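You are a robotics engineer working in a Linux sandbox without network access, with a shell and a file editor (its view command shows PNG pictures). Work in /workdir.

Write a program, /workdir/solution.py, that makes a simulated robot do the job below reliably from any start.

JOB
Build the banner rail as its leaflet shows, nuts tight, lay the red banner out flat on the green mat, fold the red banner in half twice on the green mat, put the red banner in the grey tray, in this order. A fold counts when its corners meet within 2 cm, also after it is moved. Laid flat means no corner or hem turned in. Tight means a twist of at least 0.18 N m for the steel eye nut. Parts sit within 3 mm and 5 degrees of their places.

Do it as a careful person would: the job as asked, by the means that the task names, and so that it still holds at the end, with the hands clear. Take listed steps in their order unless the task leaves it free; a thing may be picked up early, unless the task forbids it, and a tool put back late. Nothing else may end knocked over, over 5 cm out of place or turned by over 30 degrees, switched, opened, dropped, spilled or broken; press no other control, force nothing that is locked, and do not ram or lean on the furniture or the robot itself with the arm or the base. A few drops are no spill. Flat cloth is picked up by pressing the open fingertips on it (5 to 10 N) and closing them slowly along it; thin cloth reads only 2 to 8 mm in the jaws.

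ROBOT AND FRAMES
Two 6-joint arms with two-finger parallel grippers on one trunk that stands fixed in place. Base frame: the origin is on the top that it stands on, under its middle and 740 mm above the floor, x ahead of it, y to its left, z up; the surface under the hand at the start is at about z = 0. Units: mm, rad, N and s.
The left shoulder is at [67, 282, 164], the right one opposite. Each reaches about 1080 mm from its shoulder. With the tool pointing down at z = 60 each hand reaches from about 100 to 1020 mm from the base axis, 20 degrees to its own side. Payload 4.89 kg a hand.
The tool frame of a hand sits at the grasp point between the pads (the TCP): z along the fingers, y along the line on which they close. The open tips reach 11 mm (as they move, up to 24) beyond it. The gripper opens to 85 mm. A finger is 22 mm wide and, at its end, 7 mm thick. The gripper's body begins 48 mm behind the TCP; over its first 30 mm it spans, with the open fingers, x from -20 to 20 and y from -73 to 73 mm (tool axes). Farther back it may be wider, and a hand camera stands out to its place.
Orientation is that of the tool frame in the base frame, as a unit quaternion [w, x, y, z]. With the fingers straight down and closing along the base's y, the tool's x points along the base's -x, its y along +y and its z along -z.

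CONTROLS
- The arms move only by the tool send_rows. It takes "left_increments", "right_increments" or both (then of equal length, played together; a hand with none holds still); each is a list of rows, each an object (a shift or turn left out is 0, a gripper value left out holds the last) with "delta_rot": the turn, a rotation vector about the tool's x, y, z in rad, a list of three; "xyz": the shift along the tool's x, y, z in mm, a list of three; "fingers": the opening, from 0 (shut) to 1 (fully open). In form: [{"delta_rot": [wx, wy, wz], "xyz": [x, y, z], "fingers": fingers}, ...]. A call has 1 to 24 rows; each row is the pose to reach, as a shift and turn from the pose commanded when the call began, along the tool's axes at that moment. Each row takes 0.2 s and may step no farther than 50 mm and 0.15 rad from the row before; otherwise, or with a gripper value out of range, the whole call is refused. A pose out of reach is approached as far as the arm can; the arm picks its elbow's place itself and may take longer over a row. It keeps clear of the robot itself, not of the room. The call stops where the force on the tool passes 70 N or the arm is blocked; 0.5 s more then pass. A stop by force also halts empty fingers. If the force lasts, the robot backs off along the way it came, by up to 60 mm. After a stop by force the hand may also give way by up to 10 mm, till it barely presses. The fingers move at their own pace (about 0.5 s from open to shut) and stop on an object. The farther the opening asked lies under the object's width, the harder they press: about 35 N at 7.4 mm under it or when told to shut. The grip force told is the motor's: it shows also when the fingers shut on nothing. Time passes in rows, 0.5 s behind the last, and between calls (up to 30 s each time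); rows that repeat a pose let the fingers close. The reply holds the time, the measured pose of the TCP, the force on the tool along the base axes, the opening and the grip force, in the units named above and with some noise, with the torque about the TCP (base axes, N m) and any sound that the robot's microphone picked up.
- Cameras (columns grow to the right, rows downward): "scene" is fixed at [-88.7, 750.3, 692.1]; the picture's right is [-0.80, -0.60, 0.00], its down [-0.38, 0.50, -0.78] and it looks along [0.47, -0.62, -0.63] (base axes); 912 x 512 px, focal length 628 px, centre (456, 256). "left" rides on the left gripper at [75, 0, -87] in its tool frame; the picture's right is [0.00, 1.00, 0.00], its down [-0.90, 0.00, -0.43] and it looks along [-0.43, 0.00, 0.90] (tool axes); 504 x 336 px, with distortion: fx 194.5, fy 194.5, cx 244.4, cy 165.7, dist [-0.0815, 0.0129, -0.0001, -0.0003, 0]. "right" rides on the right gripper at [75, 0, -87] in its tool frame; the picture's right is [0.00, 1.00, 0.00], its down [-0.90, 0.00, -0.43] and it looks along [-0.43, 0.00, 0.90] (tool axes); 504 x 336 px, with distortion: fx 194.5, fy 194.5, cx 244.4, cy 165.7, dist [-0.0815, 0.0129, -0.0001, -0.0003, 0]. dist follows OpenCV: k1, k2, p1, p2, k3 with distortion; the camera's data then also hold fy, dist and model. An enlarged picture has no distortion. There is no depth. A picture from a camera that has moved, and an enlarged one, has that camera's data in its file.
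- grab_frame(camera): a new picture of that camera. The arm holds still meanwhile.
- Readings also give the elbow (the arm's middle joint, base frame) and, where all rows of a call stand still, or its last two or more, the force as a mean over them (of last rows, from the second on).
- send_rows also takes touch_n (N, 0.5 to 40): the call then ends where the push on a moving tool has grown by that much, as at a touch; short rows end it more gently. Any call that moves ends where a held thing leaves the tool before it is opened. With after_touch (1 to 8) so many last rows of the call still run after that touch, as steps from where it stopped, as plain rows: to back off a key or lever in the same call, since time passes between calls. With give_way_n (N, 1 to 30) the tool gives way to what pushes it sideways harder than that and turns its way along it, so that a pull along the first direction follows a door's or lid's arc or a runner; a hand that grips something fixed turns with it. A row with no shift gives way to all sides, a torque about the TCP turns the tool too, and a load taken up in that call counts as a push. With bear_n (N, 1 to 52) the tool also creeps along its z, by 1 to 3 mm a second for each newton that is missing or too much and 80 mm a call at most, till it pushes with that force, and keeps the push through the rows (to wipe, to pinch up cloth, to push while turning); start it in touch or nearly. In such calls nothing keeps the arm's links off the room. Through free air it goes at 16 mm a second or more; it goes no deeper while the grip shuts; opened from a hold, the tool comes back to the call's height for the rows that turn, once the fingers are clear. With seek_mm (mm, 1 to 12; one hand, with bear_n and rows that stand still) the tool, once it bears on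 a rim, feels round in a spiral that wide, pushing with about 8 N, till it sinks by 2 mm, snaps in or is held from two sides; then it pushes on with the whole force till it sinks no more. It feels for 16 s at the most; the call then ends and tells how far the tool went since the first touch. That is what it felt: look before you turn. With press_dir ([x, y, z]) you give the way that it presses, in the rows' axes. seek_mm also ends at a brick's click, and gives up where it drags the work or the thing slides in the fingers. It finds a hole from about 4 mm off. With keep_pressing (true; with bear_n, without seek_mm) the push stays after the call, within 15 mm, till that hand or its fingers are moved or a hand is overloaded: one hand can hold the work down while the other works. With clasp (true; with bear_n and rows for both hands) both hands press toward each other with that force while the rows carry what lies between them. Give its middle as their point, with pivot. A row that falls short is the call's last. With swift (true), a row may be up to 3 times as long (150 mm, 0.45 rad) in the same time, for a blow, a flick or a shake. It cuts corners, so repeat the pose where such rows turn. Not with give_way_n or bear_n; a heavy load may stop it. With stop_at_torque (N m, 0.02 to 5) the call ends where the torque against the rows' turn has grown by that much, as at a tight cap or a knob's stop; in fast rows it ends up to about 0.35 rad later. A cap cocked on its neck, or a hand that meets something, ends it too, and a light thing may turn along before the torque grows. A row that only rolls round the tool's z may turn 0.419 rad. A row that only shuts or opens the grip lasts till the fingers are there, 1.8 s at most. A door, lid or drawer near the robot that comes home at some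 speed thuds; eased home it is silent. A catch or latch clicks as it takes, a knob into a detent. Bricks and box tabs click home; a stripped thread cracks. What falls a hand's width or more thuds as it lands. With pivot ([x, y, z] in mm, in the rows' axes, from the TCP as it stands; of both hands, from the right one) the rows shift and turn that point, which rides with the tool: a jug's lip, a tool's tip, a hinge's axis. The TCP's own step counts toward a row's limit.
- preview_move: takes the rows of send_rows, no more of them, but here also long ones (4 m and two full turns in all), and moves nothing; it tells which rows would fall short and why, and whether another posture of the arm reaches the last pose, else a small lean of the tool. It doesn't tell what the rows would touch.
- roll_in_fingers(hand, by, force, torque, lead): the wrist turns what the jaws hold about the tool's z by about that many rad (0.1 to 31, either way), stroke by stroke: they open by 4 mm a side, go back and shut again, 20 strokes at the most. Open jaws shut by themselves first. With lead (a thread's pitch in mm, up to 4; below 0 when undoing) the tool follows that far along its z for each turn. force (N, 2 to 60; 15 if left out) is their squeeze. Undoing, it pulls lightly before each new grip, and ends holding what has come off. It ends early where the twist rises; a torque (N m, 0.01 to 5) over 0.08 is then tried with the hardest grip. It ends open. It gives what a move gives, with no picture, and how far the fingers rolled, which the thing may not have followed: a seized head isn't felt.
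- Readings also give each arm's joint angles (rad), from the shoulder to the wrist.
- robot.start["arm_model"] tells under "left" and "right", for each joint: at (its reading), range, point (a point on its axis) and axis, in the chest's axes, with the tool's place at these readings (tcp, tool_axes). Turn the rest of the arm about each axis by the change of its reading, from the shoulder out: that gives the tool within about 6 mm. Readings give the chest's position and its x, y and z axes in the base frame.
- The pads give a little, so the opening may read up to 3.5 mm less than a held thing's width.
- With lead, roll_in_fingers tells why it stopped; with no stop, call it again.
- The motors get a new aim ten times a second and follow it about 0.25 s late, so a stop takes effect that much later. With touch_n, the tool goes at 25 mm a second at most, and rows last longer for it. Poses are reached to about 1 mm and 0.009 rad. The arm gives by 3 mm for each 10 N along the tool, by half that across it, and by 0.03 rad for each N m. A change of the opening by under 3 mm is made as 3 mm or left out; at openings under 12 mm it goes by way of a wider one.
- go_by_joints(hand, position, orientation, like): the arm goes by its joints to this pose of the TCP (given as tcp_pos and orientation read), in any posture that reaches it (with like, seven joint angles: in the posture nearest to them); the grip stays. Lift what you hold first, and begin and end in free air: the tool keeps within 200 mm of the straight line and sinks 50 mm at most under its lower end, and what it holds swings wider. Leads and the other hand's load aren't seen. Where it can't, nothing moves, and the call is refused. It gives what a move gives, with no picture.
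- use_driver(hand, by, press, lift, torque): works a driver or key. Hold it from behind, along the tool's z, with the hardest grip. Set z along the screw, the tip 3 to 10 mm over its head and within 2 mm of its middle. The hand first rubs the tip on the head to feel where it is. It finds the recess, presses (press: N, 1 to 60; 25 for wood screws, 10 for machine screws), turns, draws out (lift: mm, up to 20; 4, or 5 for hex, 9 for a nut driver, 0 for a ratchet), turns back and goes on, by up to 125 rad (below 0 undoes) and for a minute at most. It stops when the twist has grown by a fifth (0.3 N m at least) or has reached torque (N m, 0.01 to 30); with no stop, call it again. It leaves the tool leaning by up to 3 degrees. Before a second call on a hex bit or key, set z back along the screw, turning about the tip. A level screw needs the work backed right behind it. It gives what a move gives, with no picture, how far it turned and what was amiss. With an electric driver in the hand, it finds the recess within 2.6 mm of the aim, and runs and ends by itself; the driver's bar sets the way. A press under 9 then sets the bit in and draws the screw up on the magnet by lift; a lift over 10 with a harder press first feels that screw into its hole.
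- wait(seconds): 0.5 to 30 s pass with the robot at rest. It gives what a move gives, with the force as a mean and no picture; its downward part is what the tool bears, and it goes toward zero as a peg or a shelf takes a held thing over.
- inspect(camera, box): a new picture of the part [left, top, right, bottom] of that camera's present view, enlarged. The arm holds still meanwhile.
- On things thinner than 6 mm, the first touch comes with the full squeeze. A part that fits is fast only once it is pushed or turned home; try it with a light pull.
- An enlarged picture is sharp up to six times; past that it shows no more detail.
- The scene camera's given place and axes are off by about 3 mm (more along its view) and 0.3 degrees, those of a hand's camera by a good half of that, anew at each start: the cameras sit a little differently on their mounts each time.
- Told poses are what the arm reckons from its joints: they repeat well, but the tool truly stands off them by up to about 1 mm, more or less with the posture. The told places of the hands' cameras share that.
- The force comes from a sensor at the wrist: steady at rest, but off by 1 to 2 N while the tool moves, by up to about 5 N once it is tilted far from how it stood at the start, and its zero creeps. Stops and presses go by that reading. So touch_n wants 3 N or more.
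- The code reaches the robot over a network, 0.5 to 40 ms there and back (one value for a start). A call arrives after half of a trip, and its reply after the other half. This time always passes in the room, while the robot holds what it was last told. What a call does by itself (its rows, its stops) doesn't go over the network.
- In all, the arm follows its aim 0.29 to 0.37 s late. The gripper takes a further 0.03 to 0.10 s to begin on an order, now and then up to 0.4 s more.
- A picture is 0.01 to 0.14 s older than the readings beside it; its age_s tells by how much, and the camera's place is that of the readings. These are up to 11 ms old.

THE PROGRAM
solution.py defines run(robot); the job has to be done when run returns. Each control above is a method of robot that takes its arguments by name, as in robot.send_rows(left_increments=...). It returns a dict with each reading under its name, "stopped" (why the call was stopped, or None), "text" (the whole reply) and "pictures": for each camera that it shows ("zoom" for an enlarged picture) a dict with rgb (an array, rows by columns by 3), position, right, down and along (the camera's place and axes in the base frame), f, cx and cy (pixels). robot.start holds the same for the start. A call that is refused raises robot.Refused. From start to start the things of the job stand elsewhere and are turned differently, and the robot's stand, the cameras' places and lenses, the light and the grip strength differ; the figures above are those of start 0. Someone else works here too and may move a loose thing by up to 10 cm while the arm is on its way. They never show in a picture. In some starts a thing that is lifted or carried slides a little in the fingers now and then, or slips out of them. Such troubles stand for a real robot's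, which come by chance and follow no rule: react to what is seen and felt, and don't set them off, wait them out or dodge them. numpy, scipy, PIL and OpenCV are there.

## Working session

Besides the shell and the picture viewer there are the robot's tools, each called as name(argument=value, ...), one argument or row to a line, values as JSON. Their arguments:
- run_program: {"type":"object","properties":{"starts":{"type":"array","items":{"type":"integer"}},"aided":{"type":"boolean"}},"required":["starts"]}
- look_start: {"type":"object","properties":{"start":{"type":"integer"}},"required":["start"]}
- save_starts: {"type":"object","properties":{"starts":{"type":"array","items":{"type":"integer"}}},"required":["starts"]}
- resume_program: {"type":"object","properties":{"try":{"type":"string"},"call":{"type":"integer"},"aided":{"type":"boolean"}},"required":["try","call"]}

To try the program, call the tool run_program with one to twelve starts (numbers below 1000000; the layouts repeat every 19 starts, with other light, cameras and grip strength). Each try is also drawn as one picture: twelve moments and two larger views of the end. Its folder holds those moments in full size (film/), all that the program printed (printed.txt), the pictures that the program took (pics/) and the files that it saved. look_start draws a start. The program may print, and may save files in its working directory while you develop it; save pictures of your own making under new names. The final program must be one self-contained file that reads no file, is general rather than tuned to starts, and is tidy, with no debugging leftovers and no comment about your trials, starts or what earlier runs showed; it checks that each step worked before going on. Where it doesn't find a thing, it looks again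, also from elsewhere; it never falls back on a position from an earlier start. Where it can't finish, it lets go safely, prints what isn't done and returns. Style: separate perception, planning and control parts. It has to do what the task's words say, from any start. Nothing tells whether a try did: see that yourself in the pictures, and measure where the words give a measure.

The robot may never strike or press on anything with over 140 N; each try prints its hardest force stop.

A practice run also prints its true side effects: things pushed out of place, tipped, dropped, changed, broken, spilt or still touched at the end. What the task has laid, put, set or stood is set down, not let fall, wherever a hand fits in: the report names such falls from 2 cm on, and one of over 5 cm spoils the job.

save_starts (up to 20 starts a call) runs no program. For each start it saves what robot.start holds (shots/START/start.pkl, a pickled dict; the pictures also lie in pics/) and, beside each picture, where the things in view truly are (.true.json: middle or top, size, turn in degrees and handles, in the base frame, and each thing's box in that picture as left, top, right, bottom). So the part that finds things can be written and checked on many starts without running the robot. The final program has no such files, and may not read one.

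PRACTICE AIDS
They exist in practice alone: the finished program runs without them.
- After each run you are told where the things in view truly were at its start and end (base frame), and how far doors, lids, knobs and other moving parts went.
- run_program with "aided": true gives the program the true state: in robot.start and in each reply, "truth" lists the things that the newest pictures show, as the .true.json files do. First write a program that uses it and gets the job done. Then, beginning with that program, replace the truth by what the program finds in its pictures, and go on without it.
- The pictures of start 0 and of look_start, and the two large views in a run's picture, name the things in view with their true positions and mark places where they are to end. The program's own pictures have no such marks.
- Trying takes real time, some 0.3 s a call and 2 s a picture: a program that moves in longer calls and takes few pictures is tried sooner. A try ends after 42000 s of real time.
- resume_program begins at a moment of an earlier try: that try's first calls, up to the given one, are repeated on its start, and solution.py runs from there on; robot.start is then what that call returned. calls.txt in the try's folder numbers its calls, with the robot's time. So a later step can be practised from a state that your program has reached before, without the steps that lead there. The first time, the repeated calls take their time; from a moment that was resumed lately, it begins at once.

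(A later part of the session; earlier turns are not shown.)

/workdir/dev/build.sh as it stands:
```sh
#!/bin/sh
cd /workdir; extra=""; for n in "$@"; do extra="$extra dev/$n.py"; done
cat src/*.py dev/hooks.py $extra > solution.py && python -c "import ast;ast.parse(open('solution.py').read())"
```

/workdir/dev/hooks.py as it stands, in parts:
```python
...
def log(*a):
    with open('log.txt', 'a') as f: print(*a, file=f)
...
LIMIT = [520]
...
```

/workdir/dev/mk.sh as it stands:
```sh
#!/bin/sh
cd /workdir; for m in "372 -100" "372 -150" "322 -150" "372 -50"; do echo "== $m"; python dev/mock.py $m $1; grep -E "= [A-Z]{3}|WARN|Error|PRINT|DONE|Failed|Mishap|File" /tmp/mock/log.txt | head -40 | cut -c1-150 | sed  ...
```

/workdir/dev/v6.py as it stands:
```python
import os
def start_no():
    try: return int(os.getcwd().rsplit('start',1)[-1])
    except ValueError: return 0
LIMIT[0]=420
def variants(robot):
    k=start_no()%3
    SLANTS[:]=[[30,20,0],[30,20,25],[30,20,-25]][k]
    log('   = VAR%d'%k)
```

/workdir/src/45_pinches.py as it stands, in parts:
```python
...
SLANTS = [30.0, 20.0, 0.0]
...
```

```bash
cd /workdir && sed -n 1,200p dev/mock.py | cut -c1-200 | head -90
```

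```text
"""Kinematic stand-in: catches typos, reach and hand-distance problems. usage: mock.py MX MY"""
import sys,os,pickle,numpy as np,cv2,math
from scipy.spatial.transform import Rotation as Ro
os.makedirs('/tmp/mock',exist_ok=True); os.chdir('/tmp/mock'); os.system('rm -f /tmp/mock/*')
G={}; exec(compile(open('/workdir/solution.py').read(),'sol','exec'),G)
M=np.array([float(sys.argv[1]),float(sys.argv[2])])
def rect(x0,x1,y0,y1): return [(x1,y1),(x0,y1),(x0,y0),(x1,y0)]
def eared(x0,x1,y0,y1,k,e):
    r=rect(x0,x1,y0,y1); c,p,n=map(np.array,(r[k],r[k-1],r[(k+1)%4])); u=lambda v:v/np.linalg.norm(v)
    return r[:k]+[tuple(c+u(p-c)*e),tuple(c+u(n-c)*e)]+r[k+1:]
SL=-20
EAR=int(os.environ.get('EAR',0))
STATES=[[(130,0),(130,70),(-40,130),(-60,60),(-150,0),(-30,-30),(-10,40)],[(0,215),(-60,155),(-30,-230),(30,-230),(60,155)],
 [(125,255),(-104,111),(-35,0),(-104,-110),(125,-253)],eared(-120,155,-175,259,EAR,int(os.environ.get("ES",25))),rect(-110,140,-175,259),rect(-130,145,-175,259),rect(-137+SL,138+SL,-172-M[1],45-M[1]),
 [tuple(np.array(p)+(424,-590)-M) for p in rect(-105,110,-68,69)]]
class Rob:
    Refused=ValueError
    def __init__(s):
        s.start=pickle.load(open('/workdir/shots/0/start.pkl','rb')); s.t=0; s.k=int(sys.argv[3]) if len(sys.argv)>3 else 0; s.lift=False
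        s.P={h:np.array(s.start[h+'_tcp_pos']) for h in('left','right')}; s.R={h:np.diag([-1.,1,-1]) for h in s.P}; s.W={h:85. for h in s.P}; s.n=0
    def reply(s,**k):
        r={'time_s':round(s.t,1),'stopped':None,'text':'every row','truth':[{'name':'grey tray','top':[424.0,-590.0,4.0],'yaw':-95.0}]}
        if os.environ.get('TRU'):
            q=np.array(STATES[s.k][:4],float)+M
            if s.k==6: q=q[[3,2,2,3]]
            if s.k==7: q=q[[3,3,3,3]]-np.array([[0,0],[3,0],[8,0],[20,0]])
            if s.k==8: q=q[[0,0,0,0]]-np.array([[0,0],[0,3],[0,8],[0,20]])
            r['truth'].append({'name':'red banner','own_corners':np.c_[q,np.full(4,4.)].tolist(),'lies_open':0.5,'top_z':5})
        for h in s.P:
            x,y,z,w=Ro.from_matrix(s.R[h]).as_quat()
            r.update({h+'_tcp_pos':list(s.P[h]),h+'_orientation':[w,x,y,z],h+'_ft_force':[0,0,0],h+'_ft_torque':[0,0,0],h+'_width':s.W[h],h+'_joint angles':[0]*7})
        r.update(k); return r
    def send_rows(s,left_increments=None,right_increments=None,**o):
        s.n+=1; rows={h:r for h,r in(('left',left_increments),('right',right_increments)) if r}; P0=dict(s.P); R0=dict(s.R); warn={}
        for i in range(len(next(iter(rows.values())))):
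            for h in rows:
                r=rows[h][i]; p=P0[h]+R0[h]@np.array(r['xyz']); R=R0[h]@Ro.from_rotvec(r['delta_rot']).as_matrix(); m=3 if o.get('swift') else 1
                a=Ro.from_matrix(s.R[h].T@R).as_rotvec()
                if np.linalg.norm(p-s.P[h])>50*m+.01 or (np.linalg.norm(a)>.15*m+1e-6 and np.abs(a[:2]).max()>1e-4): raise ValueError('step too long')
                s.P[h],s.R[h]=p,R
                if 'fingers' in r:
                    w=max(r['fingers']*85,3.4 if 'bear_n' in o or s.W[h]==3.4 or (s.k==6 and p[2]<60) else 0)
                    if s.W[h]==3.4 and w>3.4 and (h=='right' or s.k==1): s.k=min(s.k+1,len(STATES)-1)
                    if s.k==0 and s.W['right']==3.4 and p[2]>400: s.k=1
                    s.W[h]=w
                g=G['reach_margin'](h,p,R)
                if g<0: warn[h+' reach']=min(warn.get(h+' reach',0),round(g))
                g=G['wrist_roll'](h,p,R)
                if abs(g)>3: warn[h+' roll']=round(g,2)
            pts={h:s.P[h]+np.vstack([G['HAND_CORNERS'],[[0,0,24],[0,0,-180],[0,0,-242]]])@s.R[h].T for h in s.P}
            d=np.linalg.norm(pts['left'][:,None]-pts['right'][None],axis=2).min()
            if d<float(os.environ.get('NEAR',110)): warn['near']=min(warn.get('near',(999,)),(round(d),i,[int(v) for v in np.r_[s.P['left'],s.P['right']]]))
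            s.t+=.2
        if 'bear_n' in o:
            for h in rows: s.P[h]=s.P[h]+s.R[h][:,2]*(3+24*-s.R[h][2,2]-s.P[h][2])/s.R[h][2,2]
        if o.get('bear_n')==8 and np.abs(list(rows.values())[0][-1]['xyz']).max()>1: s.slides=getattr(s,'slides',0)+len(rows); s.k+=s.slides%2==0
        if warn: G['log']('   WARN',warn)
        s.t+=.5; return s.reply()
    def preview_move(s,**k): return {'text':'every row'}
    def wait(s,seconds): s.t+=seconds; return s.reply()
    def pic(s,cam,box=None):
        if cam=='scene': cam='right'
        R=s.R[cam]; ax=R@np.array([[0,1,0],[-.903,0,-.43],[-.43,0,.903]]).T; eye=s.P[cam]+R@np.array([75,0,-87.]); f,cx,cy=194.5,244.4,165.7
        if box:
            z=min(504/(box[2]-box[0]),336/(box[3]-box[1])); f*=z; cx=(cx-(box[0]+box[2])/2)*z+252; cy=(cy-(box[1]+box[3])/2)*z+168
        tex=np.full((1600,1200,3),(150,118,96),np.uint8); T=lambda q:np.round(np.array(q)+(200,900)).astype(np.int32)
        cv2.fillPoly(tex,[T(M+rect(-170,170,-280,280))],(50,125,95))
        c,sn=math.cos(-.09),math.sin(-.09); rot=np.array([[c,sn],[-sn,c]])
        cv2.fillPoly(tex,[T(np.array(rect(-161,161,-111,111))@rot+(424,-590))],(170,172,178))
        cv2.fillPoly(tex,[T(M+STATES[s.k])],(150,90,110))
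        u,v=np.meshgrid(np.arange(504)+.5,np.arange(336)+.5); d=np.stack([(u-cx)/f,(v-cy)/f,u*0+1],-1)@ax.T
        q=(eye+d*((4-eye[2])/np.minimum(d[...,2:],-1e-3))).astype(np.float32)
        rgb=cv2.remap(tex,q[...,0]+200,q[...,1]+900,1,borderMode=cv2.BORDER_REPLICATE)
        q=((eye+d*((36-eye[2])/np.minimum(d[...,2:],-1e-3)))[...,:2]-(424,-590))@rot.T
        rgb[(np.abs(q)<(161,111)).all(-1)&(np.abs(rgb.astype(int)-(150,90,110)).sum(-1)>20)]=(170,172,178)
        return dict(rgb=rgb,position=eye,right=ax[:,0],down=ax[:,1],along=ax[:,2],f=f,cx=cx,cy=cy)
    def grab_frame(s,camera): return s.reply(pictures={camera:s.pic(camera)})
    def inspect(s,camera,box): return s.reply(pictures={'zoom':s.pic(camera,box)})
G['LIMIT'][0]=900
G['run'](Rob())
```

```bash
cd /workdir && for v in 0 1 2; do sed -i "s/    k=start_no()%3.*/    k=start_no()%3 if start_no() else $v/" dev/v6.py; dev/build.sh f2 v4 v6; dev/mk.sh 5 | cut -c1-400; done
```

```text
== 372 -100
VAR0| 1.00|WIP| 1.00|FLAT|   WARN {'near': (101, 5, [520, 17, 153, 322, -121, 156])}|FOLD2|   WARN {'near': (77, 11, [222, 28, 37, 220, -118, 31])}|   WARN {'near': (77, 0, [222, 28, 37, 220, -118, 31])}|   WARN {'near': (110, 5, [222, 54, 119, 188, -118, 106])}| 0.24|STOW|   WARN {'near': (16, 5, [317, -72, 25, 372, -159, 39])}|   WARN {'near': (16, 0, [317, -72, 25, 372, -159, 39])}|   WARN {'ne
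== 372 -150
VAR0| 1.00|WIP| 1.00|FLAT|   WARN {'near': (95, 5, [518, -32, 153, 324, -168, 158])}|FOLD2|   WARN {'near': (77, 11, [222, 28, 37, 220, -118, 31])}|   WARN {'near': (77, 0, [222, 28, 37, 220, -118, 31])}|   WARN {'near': (110, 5, [222, 54, 119, 188, -118, 106])}| 0.24|STOW|   WARN {'near': (16, 5, [317, -73, 25, 372, -160, 39])}|   WARN {'near': (16, 0, [317, -73, 25, 372, -160, 39])}|   WARN {'ne
== 322 -150
VAR0| 1.00|WIP| 1.00|FLAT|   WARN {'near': (88, 5, [469, -32, 153, 281, -164, 157])}|FOLD2|   WARN {'near': (75, 11, [172, 28, 37, 170, -118, 31])}|   WARN {'near': (75, 0, [172, 28, 37, 170, -118, 31])}|   WARN {'near': (103, 5, [173, 51, 121, 138, -118, 106])}| 0.24|STOW|   WARN {'near': (16, 5, [267, -73, 25, 322, -160, 39])}|   WARN {'near': (16, 0, [267, -73, 25, 322, -160, 39])}|   WARN {'ne
== 372 -50
VAR0| 1.00|WIP| 1.00|FLAT|   WARN {'near': (105, 5, [522, 68, 152, 320, -72, 154])}|FOLD2|   WARN {'near': (77, 11, [222, 28, 37, 220, -118, 31])}|   WARN {'near': (77, 0, [222, 28, 37, 220, -118, 31])}|   WARN {'near': (110, 5, [222, 54, 119, 188, -118, 106])}| 0.24|STOW|   WARN {'near': (16, 5, [317, -72, 25, 372, -159, 39])}|   WARN {'near': (16, 0, [317, -72, 25, 372, -159, 39])}|   WARN {'nea
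== 372 -100
VAR1| 1.00|WIP| 1.00|FLAT|   WARN {'near': (101, 5, [520, 17, 153, 322, -121, 156])}|FOLD2|   WARN {'near': (77, 11, [222, 28, 37, 220, -118, 31])}|   WARN {'near': (77, 0, [222, 28, 37, 220, -118, 31])}|   WARN {'near': (110, 5, [222, 54, 119, 188, -118, 106])}| 0.24|STOW|   WARN {'near': (16, 5, [317, -72, 25, 372, -159, 39])}|   WARN {'near': (16, 0, [317, -72, 25, 372, -159, 39])}|   WARN {'ne
== 372 -150
VAR1| 1.00|WIP| 1.00|FLAT|   WARN {'near': (95, 5, [518, -32, 153, 324, -168, 158])}|FOLD2|   WARN {'near': (77, 11, [222, 28, 37, 220, -118, 31])}|   WARN {'near': (77, 0, [222, 28, 37, 220, -118, 31])}|   WARN {'near': (110, 5, [222, 54, 119, 188, -118, 106])}| 0.24|STOW|   WARN {'near': (16, 5, [317, -73, 25, 372, -160, 39])}|   WARN {'near': (16, 0, [317, -73, 25, 372, -160, 39])}|   WARN {'ne
== 322 -150
VAR1| 1.00|WIP| 1.00|FLAT|   WARN {'near': (88, 5, [469, -32, 153, 281, -164, 157])}|FOLD2|   WARN {'near': (75, 11, [172, 28, 37, 170, -118, 31])}|   WARN {'near': (75, 0, [172, 28, 37, 170, -118, 31])}|   WARN {'near': (103, 5, [173, 51, 121, 138, -118, 106])}| 0.24|STOW|   WARN {'near': (16, 5, [267, -73, 25, 322, -160, 39])}|   WARN {'near': (16, 0, [267, -73, 25, 322, -160, 39])}|   WARN {'ne
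== 372 -50
VAR1| 1.00|WIP| 1.00|FLAT|   WARN {'near': (105, 5, [522, 68, 152, 320, -72, 154])}|FOLD2|   WARN {'near': (77, 11, [222, 28, 37, 220, -118, 31])}|   WARN {'near': (77, 0, [222, 28, 37, 220, -118, 31])}|   WARN {'near': (110, 5, [222, 54, 119, 188, -118, 106])}| 0.24|STOW|   WARN {'near': (16, 5, [317, -72, 25, 372, -159, 39])}|   WARN {'near': (16, 0, [317, -72, 25, 372, -159, 39])}|   WARN {'nea
== 372 -100
VAR2| 1.00|WIP| 1.00|FLAT|   WARN {'near': (101, 5, [520, 17, 153, 322, -121, 156])}|FOLD2|   WARN {'near': (77, 11, [222, 28, 37, 220, -118, 31])}|   WARN {'near': (77, 0, [222, 28, 37, 220, -118, 31])}|   WARN {'near': (110, 5, [222, 54, 119, 188, -118, 106])}| 0.24|STOW|   WARN {'near': (16, 5, [317, -72, 25, 372, -159, 39])}|   WARN {'near': (16, 0, [317, -72, 25, 372, -159, 39])}|   WARN {'ne
== 372 -150
VAR2| 1.00|WIP| 1.00|FLAT|   WARN {'near': (95, 5, [518, -32, 153, 324, -168, 158])}|FOLD2|   WARN {'near': (77, 11, [222, 28, 37, 220, -118, 31])}|   WARN {'near': (77, 0, [222, 28, 37, 220, -118, 31])}|   WARN {'near': (110, 5, [222, 54, 119, 188, -118, 106])}| 0.24|STOW|   WARN {'near': (16, 5, [317, -73, 25, 372, -160, 39])}|   WARN {'near': (16, 0, [317, -73, 25, 372, -160, 39])}|   WARN {'ne
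== 322 -150
VAR2| 1.00|WIP| 1.00|FLAT|   WARN {'near': (88, 5, [469, -32, 153, 281, -164, 157])}|FOLD2|   WARN {'near': (75, 11, [172, 28, 37, 170, -118, 31])}|   WARN {'near': (75, 0, [172, 28, 37, 170, -118, 31])}|   WARN {'near': (103, 5, [173, 51, 121, 138, -118, 106])}| 0.24|STOW|   WARN {'near': (16, 5, [267, -73, 25, 322, -160, 39])}|   WARN {'near': (16, 0, [267, -73, 25, 322, -160, 39])}|   WARN {'ne
== 372 -50
VAR2| 1.00|WIP| 1.00|FLAT|   WARN {'near': (105, 5, [522, 68, 152, 320, -72, 154])}|FOLD2|   WARN {'near': (77, 11, [222, 28, 37, 220, -118, 31])}|   WARN {'near': (77, 0, [222, 28, 37, 220, -118, 31])}|   WARN {'near': (110, 5, [222, 54, 119, 188, -118, 106])}| 0.24|STOW|   WARN {'near': (16, 5, [317, -72, 25, 372, -159, 39])}|   WARN {'near': (16, 0, [317, -72, 25, 372, -159, 39])}|   WARN {'nea
```

```bash
cd /workdir && ls runs/065_start1009 runs/065_start1009/pics | head -40; ls runs/065_start1009/pics | wc -l; sed -n 1,5p runs/065_start1010/calls.txt | cut -c1-300; wc -l runs/065_start10*/calls.txt; cat dev/lib.py | head -60
```

```text
runs/065_start1009:
calls.txt
film
film.png
pics
printed.txt
solution.py

runs/065_start1009/pics:
000_left.json
000_left.png
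000_right.json
000_right.png
000_scene.json
000_scene.png
001_left.json
001_left.png
002_right.json
002_right.png
004_right.json
004_right.png
007_zoom.json
007_zoom.png
008_zoom.json
008_zoom.png
009_zoom.json
009_zoom.png
010_zoom.json
010_zoom.png
011_zoom.json
011_zoom.png
012_zoom.json
012_zoom.png
015_zoom.json
015_zoom.png
016_zoom.json
016_zoom.png
017_zoom.json
017_zoom.png
018_zoom.json
490
1 0.0 s grab_frame
2 0.0 s grab_frame
3 4.6 s send_rows
4 4.6 s grab_frame
5 7.0 s send_rows
   404 runs/065_start1000/calls.txt
    95 runs/065_start1001/calls.txt
   794 runs/065_start1002/calls.txt
   303 runs/065_start1003/calls.txt
   352 runs/065_start1004/calls.txt
   313 runs/065_start1005/calls.txt
   447 runs/065_start1006/calls.txt
   961 runs/065_start1007/calls.txt
   914 runs/065_start1008/calls.txt
  1104 runs/065_start1009/calls.txt
   475 runs/065_start1010/calls.txt
   456 runs/065_start1011/calls.txt
  6618 total
import glob,pickle,sys,os,time,json
src=''.join(open(f).read() for f in sorted(glob.glob('/workdir/src/*.py')))
exec(compile(src,'src','exec'),globals())
def load(f):
    d=pickle.load(open(f,'rb'))
    if 'png' in d['pic']: d['pic']['rgb']=cv2.imdecode(d['pic']['png'],1)
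    tr=d.get('truth') or []; d['truth']=tr['things'] if isinstance(tr,dict) else tr; return d
def tru(d,name): return [t for t in d['truth'] if name in t['name']]
def draw(view,edges,im=None,col=(0,255,0)):
    im=cv2.resize(view.rgb[:,:,::-1],None,fx=2,fy=2,interpolation=cv2.INTER_CUBIC) if im is None else im
    for p in view.project(edges[:,:3]): cv2.circle(im,tuple(int(round(v*2+0.5)) for v in p),1,col,-1)
    return im
def crop(view,im,P,half,size=260):
    c=view.project(P)*2; w=half*view.scale(P)*2
    return cv2.warpAffine(im,np.array([[size/2/w,0,size/2-c[0]*size/2/w],[0,size/2/w,size/2-c[1]*size/2/w]]),(size,size))
def label(im,t):
    for k,l in enumerate(t.split('\n')): cv2.putText(im,l,(3,13+14*k),0,0.42,(0,255,255),1)
    return im
def sheet(ims,cols,out='/workdir/view/a.png'):
    H=max(i.shape[0] for i in ims); W=max(i.shape[1] for i in ims)
    ims=[np.pad(i,((0,H-i.shape[0]),(0,W-i.shape[1]),(0,0))) for i in ims]
    while len(ims)%cols: ims.append(ims[0]*0)
    cv2.imwrite(out,np.vstack([np.hstack(ims[i:i+cols]) for i in range(0,len(ims),cols)]))
np.set_printoptions(precision=2,suppress=True,linewidth=160)
def alltruth(R):
    T={}
    for f in sorted(glob.glob(R+'/*.pkl')):
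        for t in load(f)['truth']: T[(t['name'],tuple(t.get('centre',t.get('top'))))]=t
    return {'truth':list(T.values())}
def rail_of(d): return np.array([t for t in d['truth'] if t['name']=='banner rail'][0]['centre'])
def view_of(d): return View(d['pic'],d['mount'] if d.get('mount') is not None else np.zeros(6))
def loadpng(f):
    p=json.load(open(f[:-4]+'.json')); p['rgb']=cv2.imread(f)[:,:,::-1].copy(); return p
def viewpng(f): return View(loadpng(f),np.zeros(6))
```

```bash
cd /workdir && cat > dev/v6.py <<'EOF'
import os
def start_no():
    try: return int(os.getcwd().rsplit('start',1)[-1])
    except ValueError: return 0
LIMIT[0]=330
def variants(robot):
    k=start_no()%3
    SLANTS[:]=[[30,20,0],[30,20,25],[30,20,-25]][k]
    log('   = VAR%d'%k)
EOF
dev/build.sh f2 v4 v6
```

```text
(no output)
```

run_program(
  starts=[342,343,344,345,346,347,348,349,350,351,352,353],
  aided=true,
)

```text
start 342: the program ran to its end; ended at 167 s after 106 calls; force stops 0; side effects: none; picture: runs/074_start342/film.png
truly, at the start (base frame, mm): black clamp strip middle [348.0, 297.0, 5.0], turned 1.0 degrees; white nylon spacer middle [121.0, 293.0, 5.0], turned 81.0 degrees; white nylon spacer middle [368.0, 423.0, 5.0], turned 15.0 degrees; steel eye nut middle [274.0, 437.0, 8.0], turned 161.0 degrees; steel eye nut middle [389.0, 364.0, 8.0], turned 29.0 degrees; red banner middle [347.0, -36.0, 23.0], its own corners [[218.0, -102.0, 4.0], [331.0, -54.0, 4.0], [498.0, -105.0, 4.0], [369.0, 24.0, 39.0]], 24% lying open; green mat top [372.0, -100.0, 3.0], turned -90.0 degrees; banner rail leaflet middle [644.0, 200.0, 133.0], turned -90.0 degrees
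truly, at the end (base frame, mm): black clamp strip middle [348.0, 297.0, 5.0], turned 1.0 degrees; white nylon spacer middle [368.0, 423.0, 5.0], turned 15.0 degrees; steel eye nut middle [274.0, 437.0, 8.0], turned 161.0 degrees; steel eye nut middle [389.0, 364.0, 8.0], turned 29.0 degrees; red banner middle [354.0, -554.0, 9.0], its own corners [[450.0, -627.0, 10.0], [443.0, -639.0, 5.0], [451.0, -632.0, 8.0], [439.0, -636.0, 8.0]], 26% lying open; green mat top [372.0, -100.0, 3.0], turned -90.0 degrees; grey tray top [327.0, -535.0, 4.0], turned -103.0 degrees; banner rail middle [372.0, 235.0, 29.0], turned 0.0 degrees; grey tray middle [327.0, -535.0, 18.0], turned -103.0 degrees; banner rail leaflet middle [644.0, 200.0, 133.0], turned -90.0 degrees

start 343: the program ran to its end; ended at 181 s after 106 calls; force stops 0; side effects: none; picture: runs/074_start343/film.png
truly, at the start (base frame, mm): black clamp strip middle [274.0, 326.0, 5.0], turned 2.0 degrees; white nylon spacer middle [481.0, 351.0, 5.0], turned 51.0 degrees; white nylon spacer middle [385.0, 391.0, 5.0], turned -67.0 degrees; steel eye nut middle [201.0, 441.0, 8.0], turned -91.0 degrees; steel eye nut middle [267.0, 393.0, 8.0], turned -107.0 degrees; red banner middle [366.0, -69.0, 24.0], its own corners [[283.0, -182.0, 4.0], [388.0, -138.0, 4.0], [530.0, -93.0, 4.0], [363.0, -4.0, 37.0]], 23% lying open; green mat top [372.0, -100.0, 3.0], turned -90.0 degrees; grey tray top [387.0, -535.0, 4.0], turned -96.0 degrees; banner rail leaflet middle [648.0, 215.0, 133.0], turned -91.0 degrees; banner rail middle [372.0, 235.0, 29.0], turned 0.0 degrees
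truly, at the end (base frame, mm): black clamp strip middle [274.0, 326.0, 5.0], turned 2.0 degrees; white nylon spacer middle [481.0, 351.0, 5.0], turned 51.0 degrees; white nylon spacer middle [385.0, 391.0, 5.0], turned -67.0 degrees; steel eye nut middle [201.0, 441.0, 8.0], turned -91.0 degrees; steel eye nut middle [267.0, 393.0, 8.0], turned -107.0 degrees; red banner middle [414.0, -528.0, 8.0], its own corners [[514.0, -596.0, 12.0], [513.0, -601.0, 5.0], [513.0, -602.0, 7.0], [507.0, -602.0, 13.0]], 26% lying open; green mat top [372.0, -100.0, 3.0], turned -90.0 degrees; grey tray top [387.0, -535.0, 4.0], turned -96.0 degrees; banner rail middle [372.0, 235.0, 29.0], turned 0.0 degrees; grey tray middle [387.0, -535.0, 18.0], turned -96.0 degrees; banner rail leaflet middle [648.0, 215.0, 133.0], turned -91.0 degrees

start 344: the program ran to its end; ended at 335 s after 200 calls; force stops 0; side effects: none; picture: runs/074_start344/film.png
truly, at the start (base frame, mm): black clamp strip middle [368.0, 299.0, 5.0], turned -2.0 degrees; white nylon spacer middle [593.0, 460.0, 5.0], turned 127.0 degrees; white nylon spacer middle [242.0, 399.0, 5.0], turned -10.0 degrees; steel eye nut middle [485.0, 400.0, 8.0], turned 90.0 degrees; steel eye nut middle [328.0, 450.0, 8.0], turned 117.0 degrees; red banner middle [361.0, -112.0, 27.0], its own corners [[287.0, -202.0, 4.0], [369.0, -169.0, 4.0], [480.0, -174.0, 7.0], [373.0, -75.0, 52.0]], 21% lying open; grey tray top [452.0, -519.0, 4.0], turned -91.0 degrees; banner rail middle [372.0, 235.0, 29.0], turned 0.0 degrees; banner rail leaflet middle [644.0, 200.0, 133.0], turned -90.0 degrees
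truly, at the end (base frame, mm): black clamp strip middle [368.0, 299.0, 5.0], turned -2.0 degrees; white nylon spacer middle [593.0, 460.0, 5.0], turned 127.0 degrees; white nylon spacer middle [242.0, 399.0, 5.0], turned -10.0 degrees; steel eye nut middle [485.0, 400.0, 8.0], turned 90.0 degrees; steel eye nut middle [328.0, 450.0, 8.0], turned 117.0 degrees; red banner middle [281.0, -85.0, 10.0], its own corners [[193.0, -168.0, 9.0], [193.0, -164.0, 7.0], [186.0, -163.0, 10.0], [188.0, -152.0, 9.0]], 24% lying open; green mat top [372.0, -100.0, 3.0], turned -90.0 degrees; grey tray top [452.0, -519.0, 4.0], turned -91.0 degrees; grey tray middle [452.0, -519.0, 18.0], turned -91.0 degrees; banner rail middle [372.0, 235.0, 29.0], turned 0.0 degrees; banner rail leaflet middle [644.0, 200.0, 133.0], turned -90.0 degrees

start 345: the program ran to its end; ended at 332 s after 215 calls; force stops 0; side effects: banner is still touched; picture: runs/074_start345/film.png
truly, at the start (base frame, mm): black clamp strip middle [281.0, 273.0, 5.0], turned -8.0 degrees; white nylon spacer middle [319.0, 386.0, 5.0], turned -124.0 degrees; white nylon spacer middle [305.0, 342.0, 5.0], turned -88.0 degrees; steel eye nut middle [383.0, 407.0, 8.0], turned 104.0 degrees; steel eye nut middle [250.0, 381.0, 8.0], turned 20.0 degrees; red banner middle [312.0, -154.0, 25.0], its own corners [[256.0, -279.0, 4.0], [343.0, -218.0, 4.0], [473.0, -159.0, 4.0], [303.0, -81.0, 16.0]], 25% lying open; green mat top [322.0, -150.0, 3.0], turned -90.0 degrees; grey tray top [424.0, -590.0, 4.0], turned -95.0 degrees; banner rail leaflet middle [599.0, 197.0, 133.0], turned -90.0 degrees; banner rail middle [322.0, 185.0, 29.0], turned 0.0 degrees
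truly, at the end (base frame, mm): black clamp strip middle [281.0, 273.0, 5.0], turned -8.0 degrees; steel eye nut middle [383.0, 407.0, 8.0], turned 104.0 degrees; steel eye nut middle [250.0, 381.0, 8.0], turned 20.0 degrees; red banner middle [348.0, -103.0, 6.0], its own corners [[473.0, 117.0, 4.0], [224.0, 46.0, 4.0], [205.0, -267.0, 11.0], [462.0, -306.0, 27.0]], 90% lying open; green mat top [322.0, -150.0, 3.0], turned -90.0 degrees; grey tray top [424.0, -590.0, 4.0], turned -95.0 degrees; banner rail middle [322.0, 185.0, 29.0], turned 0.0 degrees; grey tray middle [424.0, -590.0, 18.0], turned -95.0 degrees; banner rail leaflet middle [599.0, 197.0, 133.0], turned -90.0 degrees

start 346: the program ran to its end; ended at 264 s after 165 calls; force stops 0; side effects: none; picture: runs/074_start346/film.png
truly, at the start (base frame, mm): black clamp strip middle [284.0, 264.0, 5.0], turned 1.0 degrees; white nylon spacer middle [188.0, 314.0, 5.0], turned 52.0 degrees; white nylon spacer middle [377.0, 425.0, 5.0], turned -130.0 degrees; steel eye nut middle [263.0, 392.0, 8.0], turned 166.0 degrees; steel eye nut middle [450.0, 377.0, 8.0], turned 155.0 degrees; red banner middle [323.0, -114.0, 22.0], its own corners [[215.0, -198.0, 4.0], [311.0, -188.0, 4.0], [486.0, -181.0, 4.0], [342.0, -17.0, 4.0]], 33% lying open; green mat top [322.0, -150.0, 3.0], turned -90.0 degrees; grey tray top [346.0, -604.0, 4.0], turned -77.0 degrees; banner rail leaflet middle [600.0, 178.0, 133.0], turned -91.0 degrees; banner rail middle [322.0, 185.0, 29.0], turned 0.0 degrees
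truly, at the end (base frame, mm): black clamp strip middle [284.0, 264.0, 5.0], turned 1.0 degrees; white nylon spacer middle [188.0, 314.0, 5.0], turned 52.0 degrees; white nylon spacer middle [377.0, 425.0, 5.0], turned -130.0 degrees; steel eye nut middle [263.0, 392.0, 8.0], turned 166.0 degrees; steel eye nut middle [450.0, 377.0, 8.0], turned 155.0 degrees; red banner middle [377.0, -606.0, 9.0], its own corners [[495.0, -635.0, 15.0], [495.0, -643.0, 9.0], [496.0, -641.0, 10.0], [483.0, -649.0, 20.0]], 26% lying open; green mat top [322.0, -150.0, 3.0], turned -90.0 degrees; grey tray top [346.0, -604.0, 4.0], turned -77.0 degrees; banner rail middle [322.0, 185.0, 29.0], turned 0.0 degrees; grey tray middle [346.0, -604.0, 18.0], turned -77.0 degrees; banner rail leaflet middle [600.0, 178.0, 133.0], turned -91.0 degrees

start 347: the program ran to its end; ended at 330 s after 192 calls; force stops 0; side effects: banner is still touched; picture: runs/074_start347/film.png
truly, at the start (base frame, mm): black clamp strip middle [384.0, 306.0, 5.0], turned 0.0 degrees; white nylon spacer middle [284.0, 445.0, 5.0], turned 137.0 degrees; white nylon spacer middle [442.0, 401.0, 5.0], turned 87.0 degrees; steel eye nut middle [171.0, 362.0, 8.0], turned -104.0 degrees; steel eye nut middle [281.0, 382.0, 8.0], turned -63.0 degrees; red banner middle [353.0, -125.0, 26.0], its own corners [[233.0, -179.0, 4.0], [344.0, -186.0, 4.0], [462.0, -229.0, 18.0], [304.0, -120.0, 53.0]], 21% lying open; green mat top [372.0, -100.0, 3.0], turned -90.0 degrees; banner rail leaflet middle [648.0, 210.0, 133.0], turned -90.0 degrees; banner rail middle [372.0, 235.0, 29.0], turned 0.0 degrees
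truly, at the end (base frame, mm): black clamp strip middle [384.0, 306.0, 5.0], turned 0.0 degrees; white nylon spacer middle [284.0, 445.0, 5.0], turned 137.0 degrees; white nylon spacer middle [442.0, 401.0, 5.0], turned 87.0 degrees; steel eye nut middle [171.0, 362.0, 8.0], turned -104.0 degrees; steel eye nut middle [281.0, 382.0, 8.0], turned -63.0 degrees; red banner middle [357.0, -537.0, 13.0], its own corners [[446.0, -607.0, 34.0], [435.0, -593.0, 50.0], [423.0, -606.0, 42.0], [443.0, -607.0, 31.0]], 24% lying open; green mat top [372.0, -100.0, 3.0], turned -90.0 degrees; grey tray top [332.0, -533.0, 4.0], turned -93.0 degrees; grey tray middle [332.0, -533.0, 18.0], turned -93.0 degrees; banner rail middle [372.0, 235.0, 29.0], turned 0.0 degrees; banner rail leaflet middle [648.0, 210.0, 133.0], turned -90.0 degrees

start 348: the program ran to its end; ended at 175 s after 99 calls; force stops 0; side effects: none; picture: runs/074_start348/film.png
truly, at the start (base frame, mm): black clamp strip middle [307.0, 479.0, 5.0], turned 5.0 degrees; white nylon spacer middle [198.0, 357.0, 5.0], turned -131.0 degrees; white nylon spacer middle [392.0, 359.0, 5.0], turned -49.0 degrees; steel eye nut middle [495.0, 335.0, 8.0], turned 146.0 degrees; steel eye nut middle [453.0, 406.0, 8.0], turned 52.0 degrees; red banner middle [347.0, -101.0, 27.0], its own corners [[226.0, -152.0, 4.0], [336.0, -159.0, 4.0], [480.0, -197.0, 12.0], [363.0, -36.0, 52.0]], 23% lying open; green mat top [372.0, -50.0, 3.0], turned -90.0 degrees; grey tray top [317.0, -473.0, 4.0], turned -102.0 degrees; banner rail middle [372.0, 285.0, 29.0], turned 0.0 degrees; banner rail leaflet middle [644.0, 250.0, 133.0], turned -90.0 degrees
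truly, at the end (base frame, mm): black clamp strip middle [307.0, 479.0, 5.0], turned 5.0 degrees; white nylon spacer middle [198.0, 357.0, 5.0], turned -131.0 degrees; white nylon spacer middle [392.0, 359.0, 5.0], turned -49.0 degrees; steel eye nut middle [495.0, 335.0, 8.0], turned 146.0 degrees; steel eye nut middle [453.0, 406.0, 8.0], turned 52.0 degrees; red banner middle [341.0, -481.0, 9.0], its own corners [[435.0, -560.0, 10.0], [432.0, -562.0, 5.0], [431.0, -566.0, 7.0], [428.0, -566.0, 8.0]], 26% lying open; green mat top [372.0, -50.0, 3.0], turned -90.0 degrees; grey tray top [317.0, -473.0, 4.0], turned -102.0 degrees; banner rail middle [372.0, 285.0, 29.0], turned 0.0 degrees; grey tray middle [317.0, -473.0, 18.0], turned -102.0 degrees; banner rail leaflet middle [644.0, 250.0, 133.0], turned -90.0 degrees

start 349: the program ran to its end; ended at 330 s after 196 calls; force stops 0; side effects: banner is still touched; picture: runs/074_start349/film.png
truly, at the start (base frame, mm): black clamp strip middle [291.0, 327.0, 5.0], turned -10.0 degrees; white nylon spacer middle [506.0, 321.0, 5.0], turned -42.0 degrees; white nylon spacer middle [386.0, 446.0, 5.0], turned -62.0 degrees; steel eye nut middle [317.0, 457.0, 8.0], turned -10.0 degrees; steel eye nut middle [453.0, 474.0, 8.0], turned 43.0 degrees; red banner middle [330.0, -58.0, 24.0], its own corners [[265.0, -158.0, 4.0], [351.0, -159.0, 4.0], [498.0, -65.0, 10.0], [323.0, 27.0, 30.0]], 23% lying open; green mat top [372.0, -100.0, 3.0], turned -90.0 degrees; grey tray top [389.0, -511.0, 4.0], turned -88.0 degrees; banner rail leaflet middle [644.0, 200.0, 133.0], turned -90.0 degrees
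truly, at the end (base frame, mm): black clamp strip middle [291.0, 327.0, 5.0], turned -10.0 degrees; white nylon spacer middle [506.0, 321.0, 5.0], turned -42.0 degrees; white nylon spacer middle [386.0, 446.0, 5.0], turned -62.0 degrees; steel eye nut middle [317.0, 457.0, 8.0], turned -10.0 degrees; steel eye nut middle [453.0, 474.0, 8.0], turned 43.0 degrees; red banner middle [459.0, -78.0, 8.0], its own corners [[518.0, 155.0, 19.0], [362.0, 17.0, 8.0], [471.0, -308.0, 4.0], [420.0, -73.0, 4.0]], 44% lying open; green mat top [372.0, -100.0, 3.0], turned -90.0 degrees; grey tray middle [389.0, -511.0, 18.0], turned -88.0 degrees; banner rail middle [372.0, 235.0, 29.0], turned 0.0 degrees; banner rail leaflet middle [644.0, 200.0, 133.0], turned -90.0 degrees

start 350: the program ran to its end; ended at 195 s after 120 calls; force stops 0; side effects: none; picture: runs/074_start350/film.png
truly, at the start (base frame, mm): black clamp strip middle [250.0, 261.0, 5.0], turned 8.0 degrees; white nylon spacer middle [261.0, 424.0, 5.0], turned 77.0 degrees; steel eye nut middle [275.0, 364.0, 8.0], turned -162.0 degrees; steel eye nut middle [355.0, 340.0, 8.0], turned 119.0 degrees; red banner middle [389.0, -202.0, 25.0], its own corners [[265.0, -253.0, 4.0], [371.0, -257.0, 4.0], [490.0, -324.0, 4.0], [447.0, -146.0, 5.0]], 25% lying open; green mat top [322.0, -150.0, 3.0], turned -90.0 degrees; grey tray top [380.0, -557.0, 4.0], turned -87.0 degrees; banner rail leaflet middle [594.0, 150.0, 133.0], turned -90.0 degrees; banner rail middle [322.0, 185.0, 29.0], turned 0.0 degrees
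truly, at the end (base frame, mm): black clamp strip middle [250.0, 261.0, 5.0], turned 8.0 degrees; white nylon spacer middle [261.0, 424.0, 5.0], turned 77.0 degrees; steel eye nut middle [275.0, 364.0, 8.0], turned -162.0 degrees; steel eye nut middle [355.0, 340.0, 8.0], turned 119.0 degrees; red banner middle [413.0, -560.0, 8.0], its own corners [[523.0, -609.0, 11.0], [518.0, -623.0, 8.0], [518.0, -624.0, 10.0], [514.0, -623.0, 11.0]], 26% lying open; green mat top [322.0, -150.0, 3.0], turned -90.0 degrees; grey tray top [380.0, -557.0, 4.0], turned -87.0 degrees; banner rail middle [322.0, 185.0, 29.0], turned 0.0 degrees; grey tray middle [380.0, -557.0, 18.0], turned -87.0 degrees; banner rail leaflet middle [594.0, 150.0, 133.0], turned -90.0 degrees

start 351: the program ran to its end; ended at 298 s after 186 calls; force stops 0; side effects: none; picture: runs/074_start351/film.png
truly, at the start (base frame, mm): black clamp strip middle [335.0, 310.0, 5.0], turned 5.0 degrees; white nylon spacer middle [228.0, 432.0, 5.0], turned 68.0 degrees; white nylon spacer middle [339.0, 411.0, 5.0], turned 73.0 degrees; steel eye nut middle [477.0, 378.0, 8.0], turned -180.0 degrees; steel eye nut middle [388.0, 449.0, 8.0], turned -36.0 degrees; red banner middle [359.0, -37.0, 25.0], its own corners [[294.0, -137.0, 4.0], [380.0, -95.0, 4.0], [520.0, -39.0, 22.0], [330.0, -46.0, 69.0]], 22% lying open; green mat top [372.0, -100.0, 3.0], turned -90.0 degrees; grey tray top [382.0, -515.0, 4.0], turned -91.0 degrees; banner rail leaflet middle [644.0, 200.0, 133.0], turned -90.0 degrees; banner rail middle [372.0, 235.0, 29.0], turned 0.0 degrees
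truly, at the end (base frame, mm): black clamp strip middle [335.0, 310.0, 5.0], turned 5.0 degrees; white nylon spacer middle [228.0, 432.0, 5.0], turned 68.0 degrees; white nylon spacer middle [339.0, 411.0, 5.0], turned 73.0 degrees; steel eye nut middle [477.0, 378.0, 8.0], turned -180.0 degrees; steel eye nut middle [388.0, 449.0, 8.0], turned -36.0 degrees; red banner middle [411.0, -515.0, 9.0], its own corners [[514.0, -567.0, 13.0], [512.0, -586.0, 5.0], [515.0, -581.0, 8.0], [509.0, -577.0, 16.0]], 26% lying open; green mat top [372.0, -100.0, 3.0], turned -90.0 degrees; grey tray top [382.0, -515.0, 4.0], turned -91.0 degrees; banner rail middle [372.0, 235.0, 29.0], turned 0.0 degrees; grey tray middle [382.0, -515.0, 18.0], turned -91.0 degrees; banner rail leaflet middle [644.0, 200.0, 133.0], turned -90.0 degrees

start 352: the program ran to its end; ended at 330 s after 211 calls; force stops 0; side effects: banner is still touched; picture: runs/074_start352/film.png
truly, at the start (base frame, mm): black clamp strip middle [373.0, 311.0, 5.0], turned -3.0 degrees; white nylon spacer middle [295.0, 388.0, 5.0], turned -124.0 degrees; white nylon spacer middle [523.0, 388.0, 5.0], turned 88.0 degrees; steel eye nut middle [79.0, 264.0, 8.0], turned -94.0 degrees; steel eye nut middle [383.0, 373.0, 8.0], turned -99.0 degrees; red banner middle [320.0, -47.0, 24.0], its own corners [[256.0, -169.0, 4.0], [353.0, -109.0, 8.0], [435.0, -64.0, 4.0], [280.0, 10.0, 51.0]], 22% lying open; green mat top [372.0, -100.0, 3.0], turned -90.0 degrees; banner rail leaflet middle [646.0, 218.0, 133.0], turned -89.0 degrees; banner rail middle [372.0, 235.0, 29.0], turned 0.0 degrees
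truly, at the end (base frame, mm): black clamp strip middle [373.0, 311.0, 5.0], turned -3.0 degrees; white nylon spacer middle [295.0, 388.0, 5.0], turned -124.0 degrees; white nylon spacer middle [523.0, 388.0, 5.0], turned 88.0 degrees; steel eye nut middle [79.0, 264.0, 8.0], turned -94.0 degrees; steel eye nut middle [383.0, 373.0, 8.0], turned -99.0 degrees; red banner middle [428.0, -115.0, 8.0], its own corners [[259.0, -37.0, 10.0], [483.0, 118.0, 4.0], [296.0, -217.0, 4.0], [470.0, -302.0, 12.0]], 59% lying open; green mat top [372.0, -100.0, 3.0], turned -90.0 degrees; grey tray middle [331.0, -548.0, 18.0], turned -96.0 degrees; banner rail middle [372.0, 235.0, 29.0], turned 0.0 degrees

start 353: the program ran to its end; ended at 330 s after 208 calls; force stops 0; side effects: banner is still touched; picture: runs/074_start353/film.png
truly, at the start (base frame, mm): black clamp strip middle [342.0, 320.0, 5.0], turned 4.0 degrees; white nylon spacer middle [219.0, 421.0, 5.0], turned -105.0 degrees; white nylon spacer middle [376.0, 406.0, 5.0], turned -48.0 degrees; steel eye nut middle [328.0, 385.0, 8.0], turned 74.0 degrees; steel eye nut middle [450.0, 418.0, 8.0], turned -160.0 degrees; red banner middle [399.0, -164.0, 27.0], its own corners [[324.0, -252.0, 4.0], [410.0, -221.0, 4.0], [537.0, -193.0, 4.0], [370.0, -95.0, 33.0]], 21% lying open; green mat top [372.0, -100.0, 3.0], turned -90.0 degrees; grey tray top [443.0, -545.0, 4.0], turned -91.0 degrees; banner rail leaflet middle [644.0, 200.0, 133.0], turned -90.0 degrees; banner rail middle [372.0, 235.0, 29.0], turned 0.0 degrees
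truly, at the end (base frame, mm): black clamp strip middle [342.0, 320.0, 5.0], turned 4.0 degrees; white nylon spacer middle [219.0, 421.0, 5.0], turned -105.0 degrees; white nylon spacer middle [376.0, 406.0, 5.0], turned -48.0 degrees; steel eye nut middle [328.0, 385.0, 8.0], turned 74.0 degrees; steel eye nut middle [450.0, 418.0, 8.0], turned -160.0 degrees; red banner middle [390.0, -77.0, 5.0], its own corners [[530.0, -175.0, 4.0], [258.0, -181.0, 4.0], [250.0, -181.0, 8.0], [520.0, -175.0, 20.0]], 51% lying open; green mat top [372.0, -100.0, 3.0], turned -90.0 degrees; grey tray top [443.0, -545.0, 4.0], turned -91.0 degrees; banner rail leaflet middle [644.0, 200.0, 133.0], turned -90.0 degrees; banner rail middle [372.0, 235.0, 29.0], turned 0.0 degrees; grey tray middle [443.0, -545.0, 18.0], turned -91.0 degrees
```

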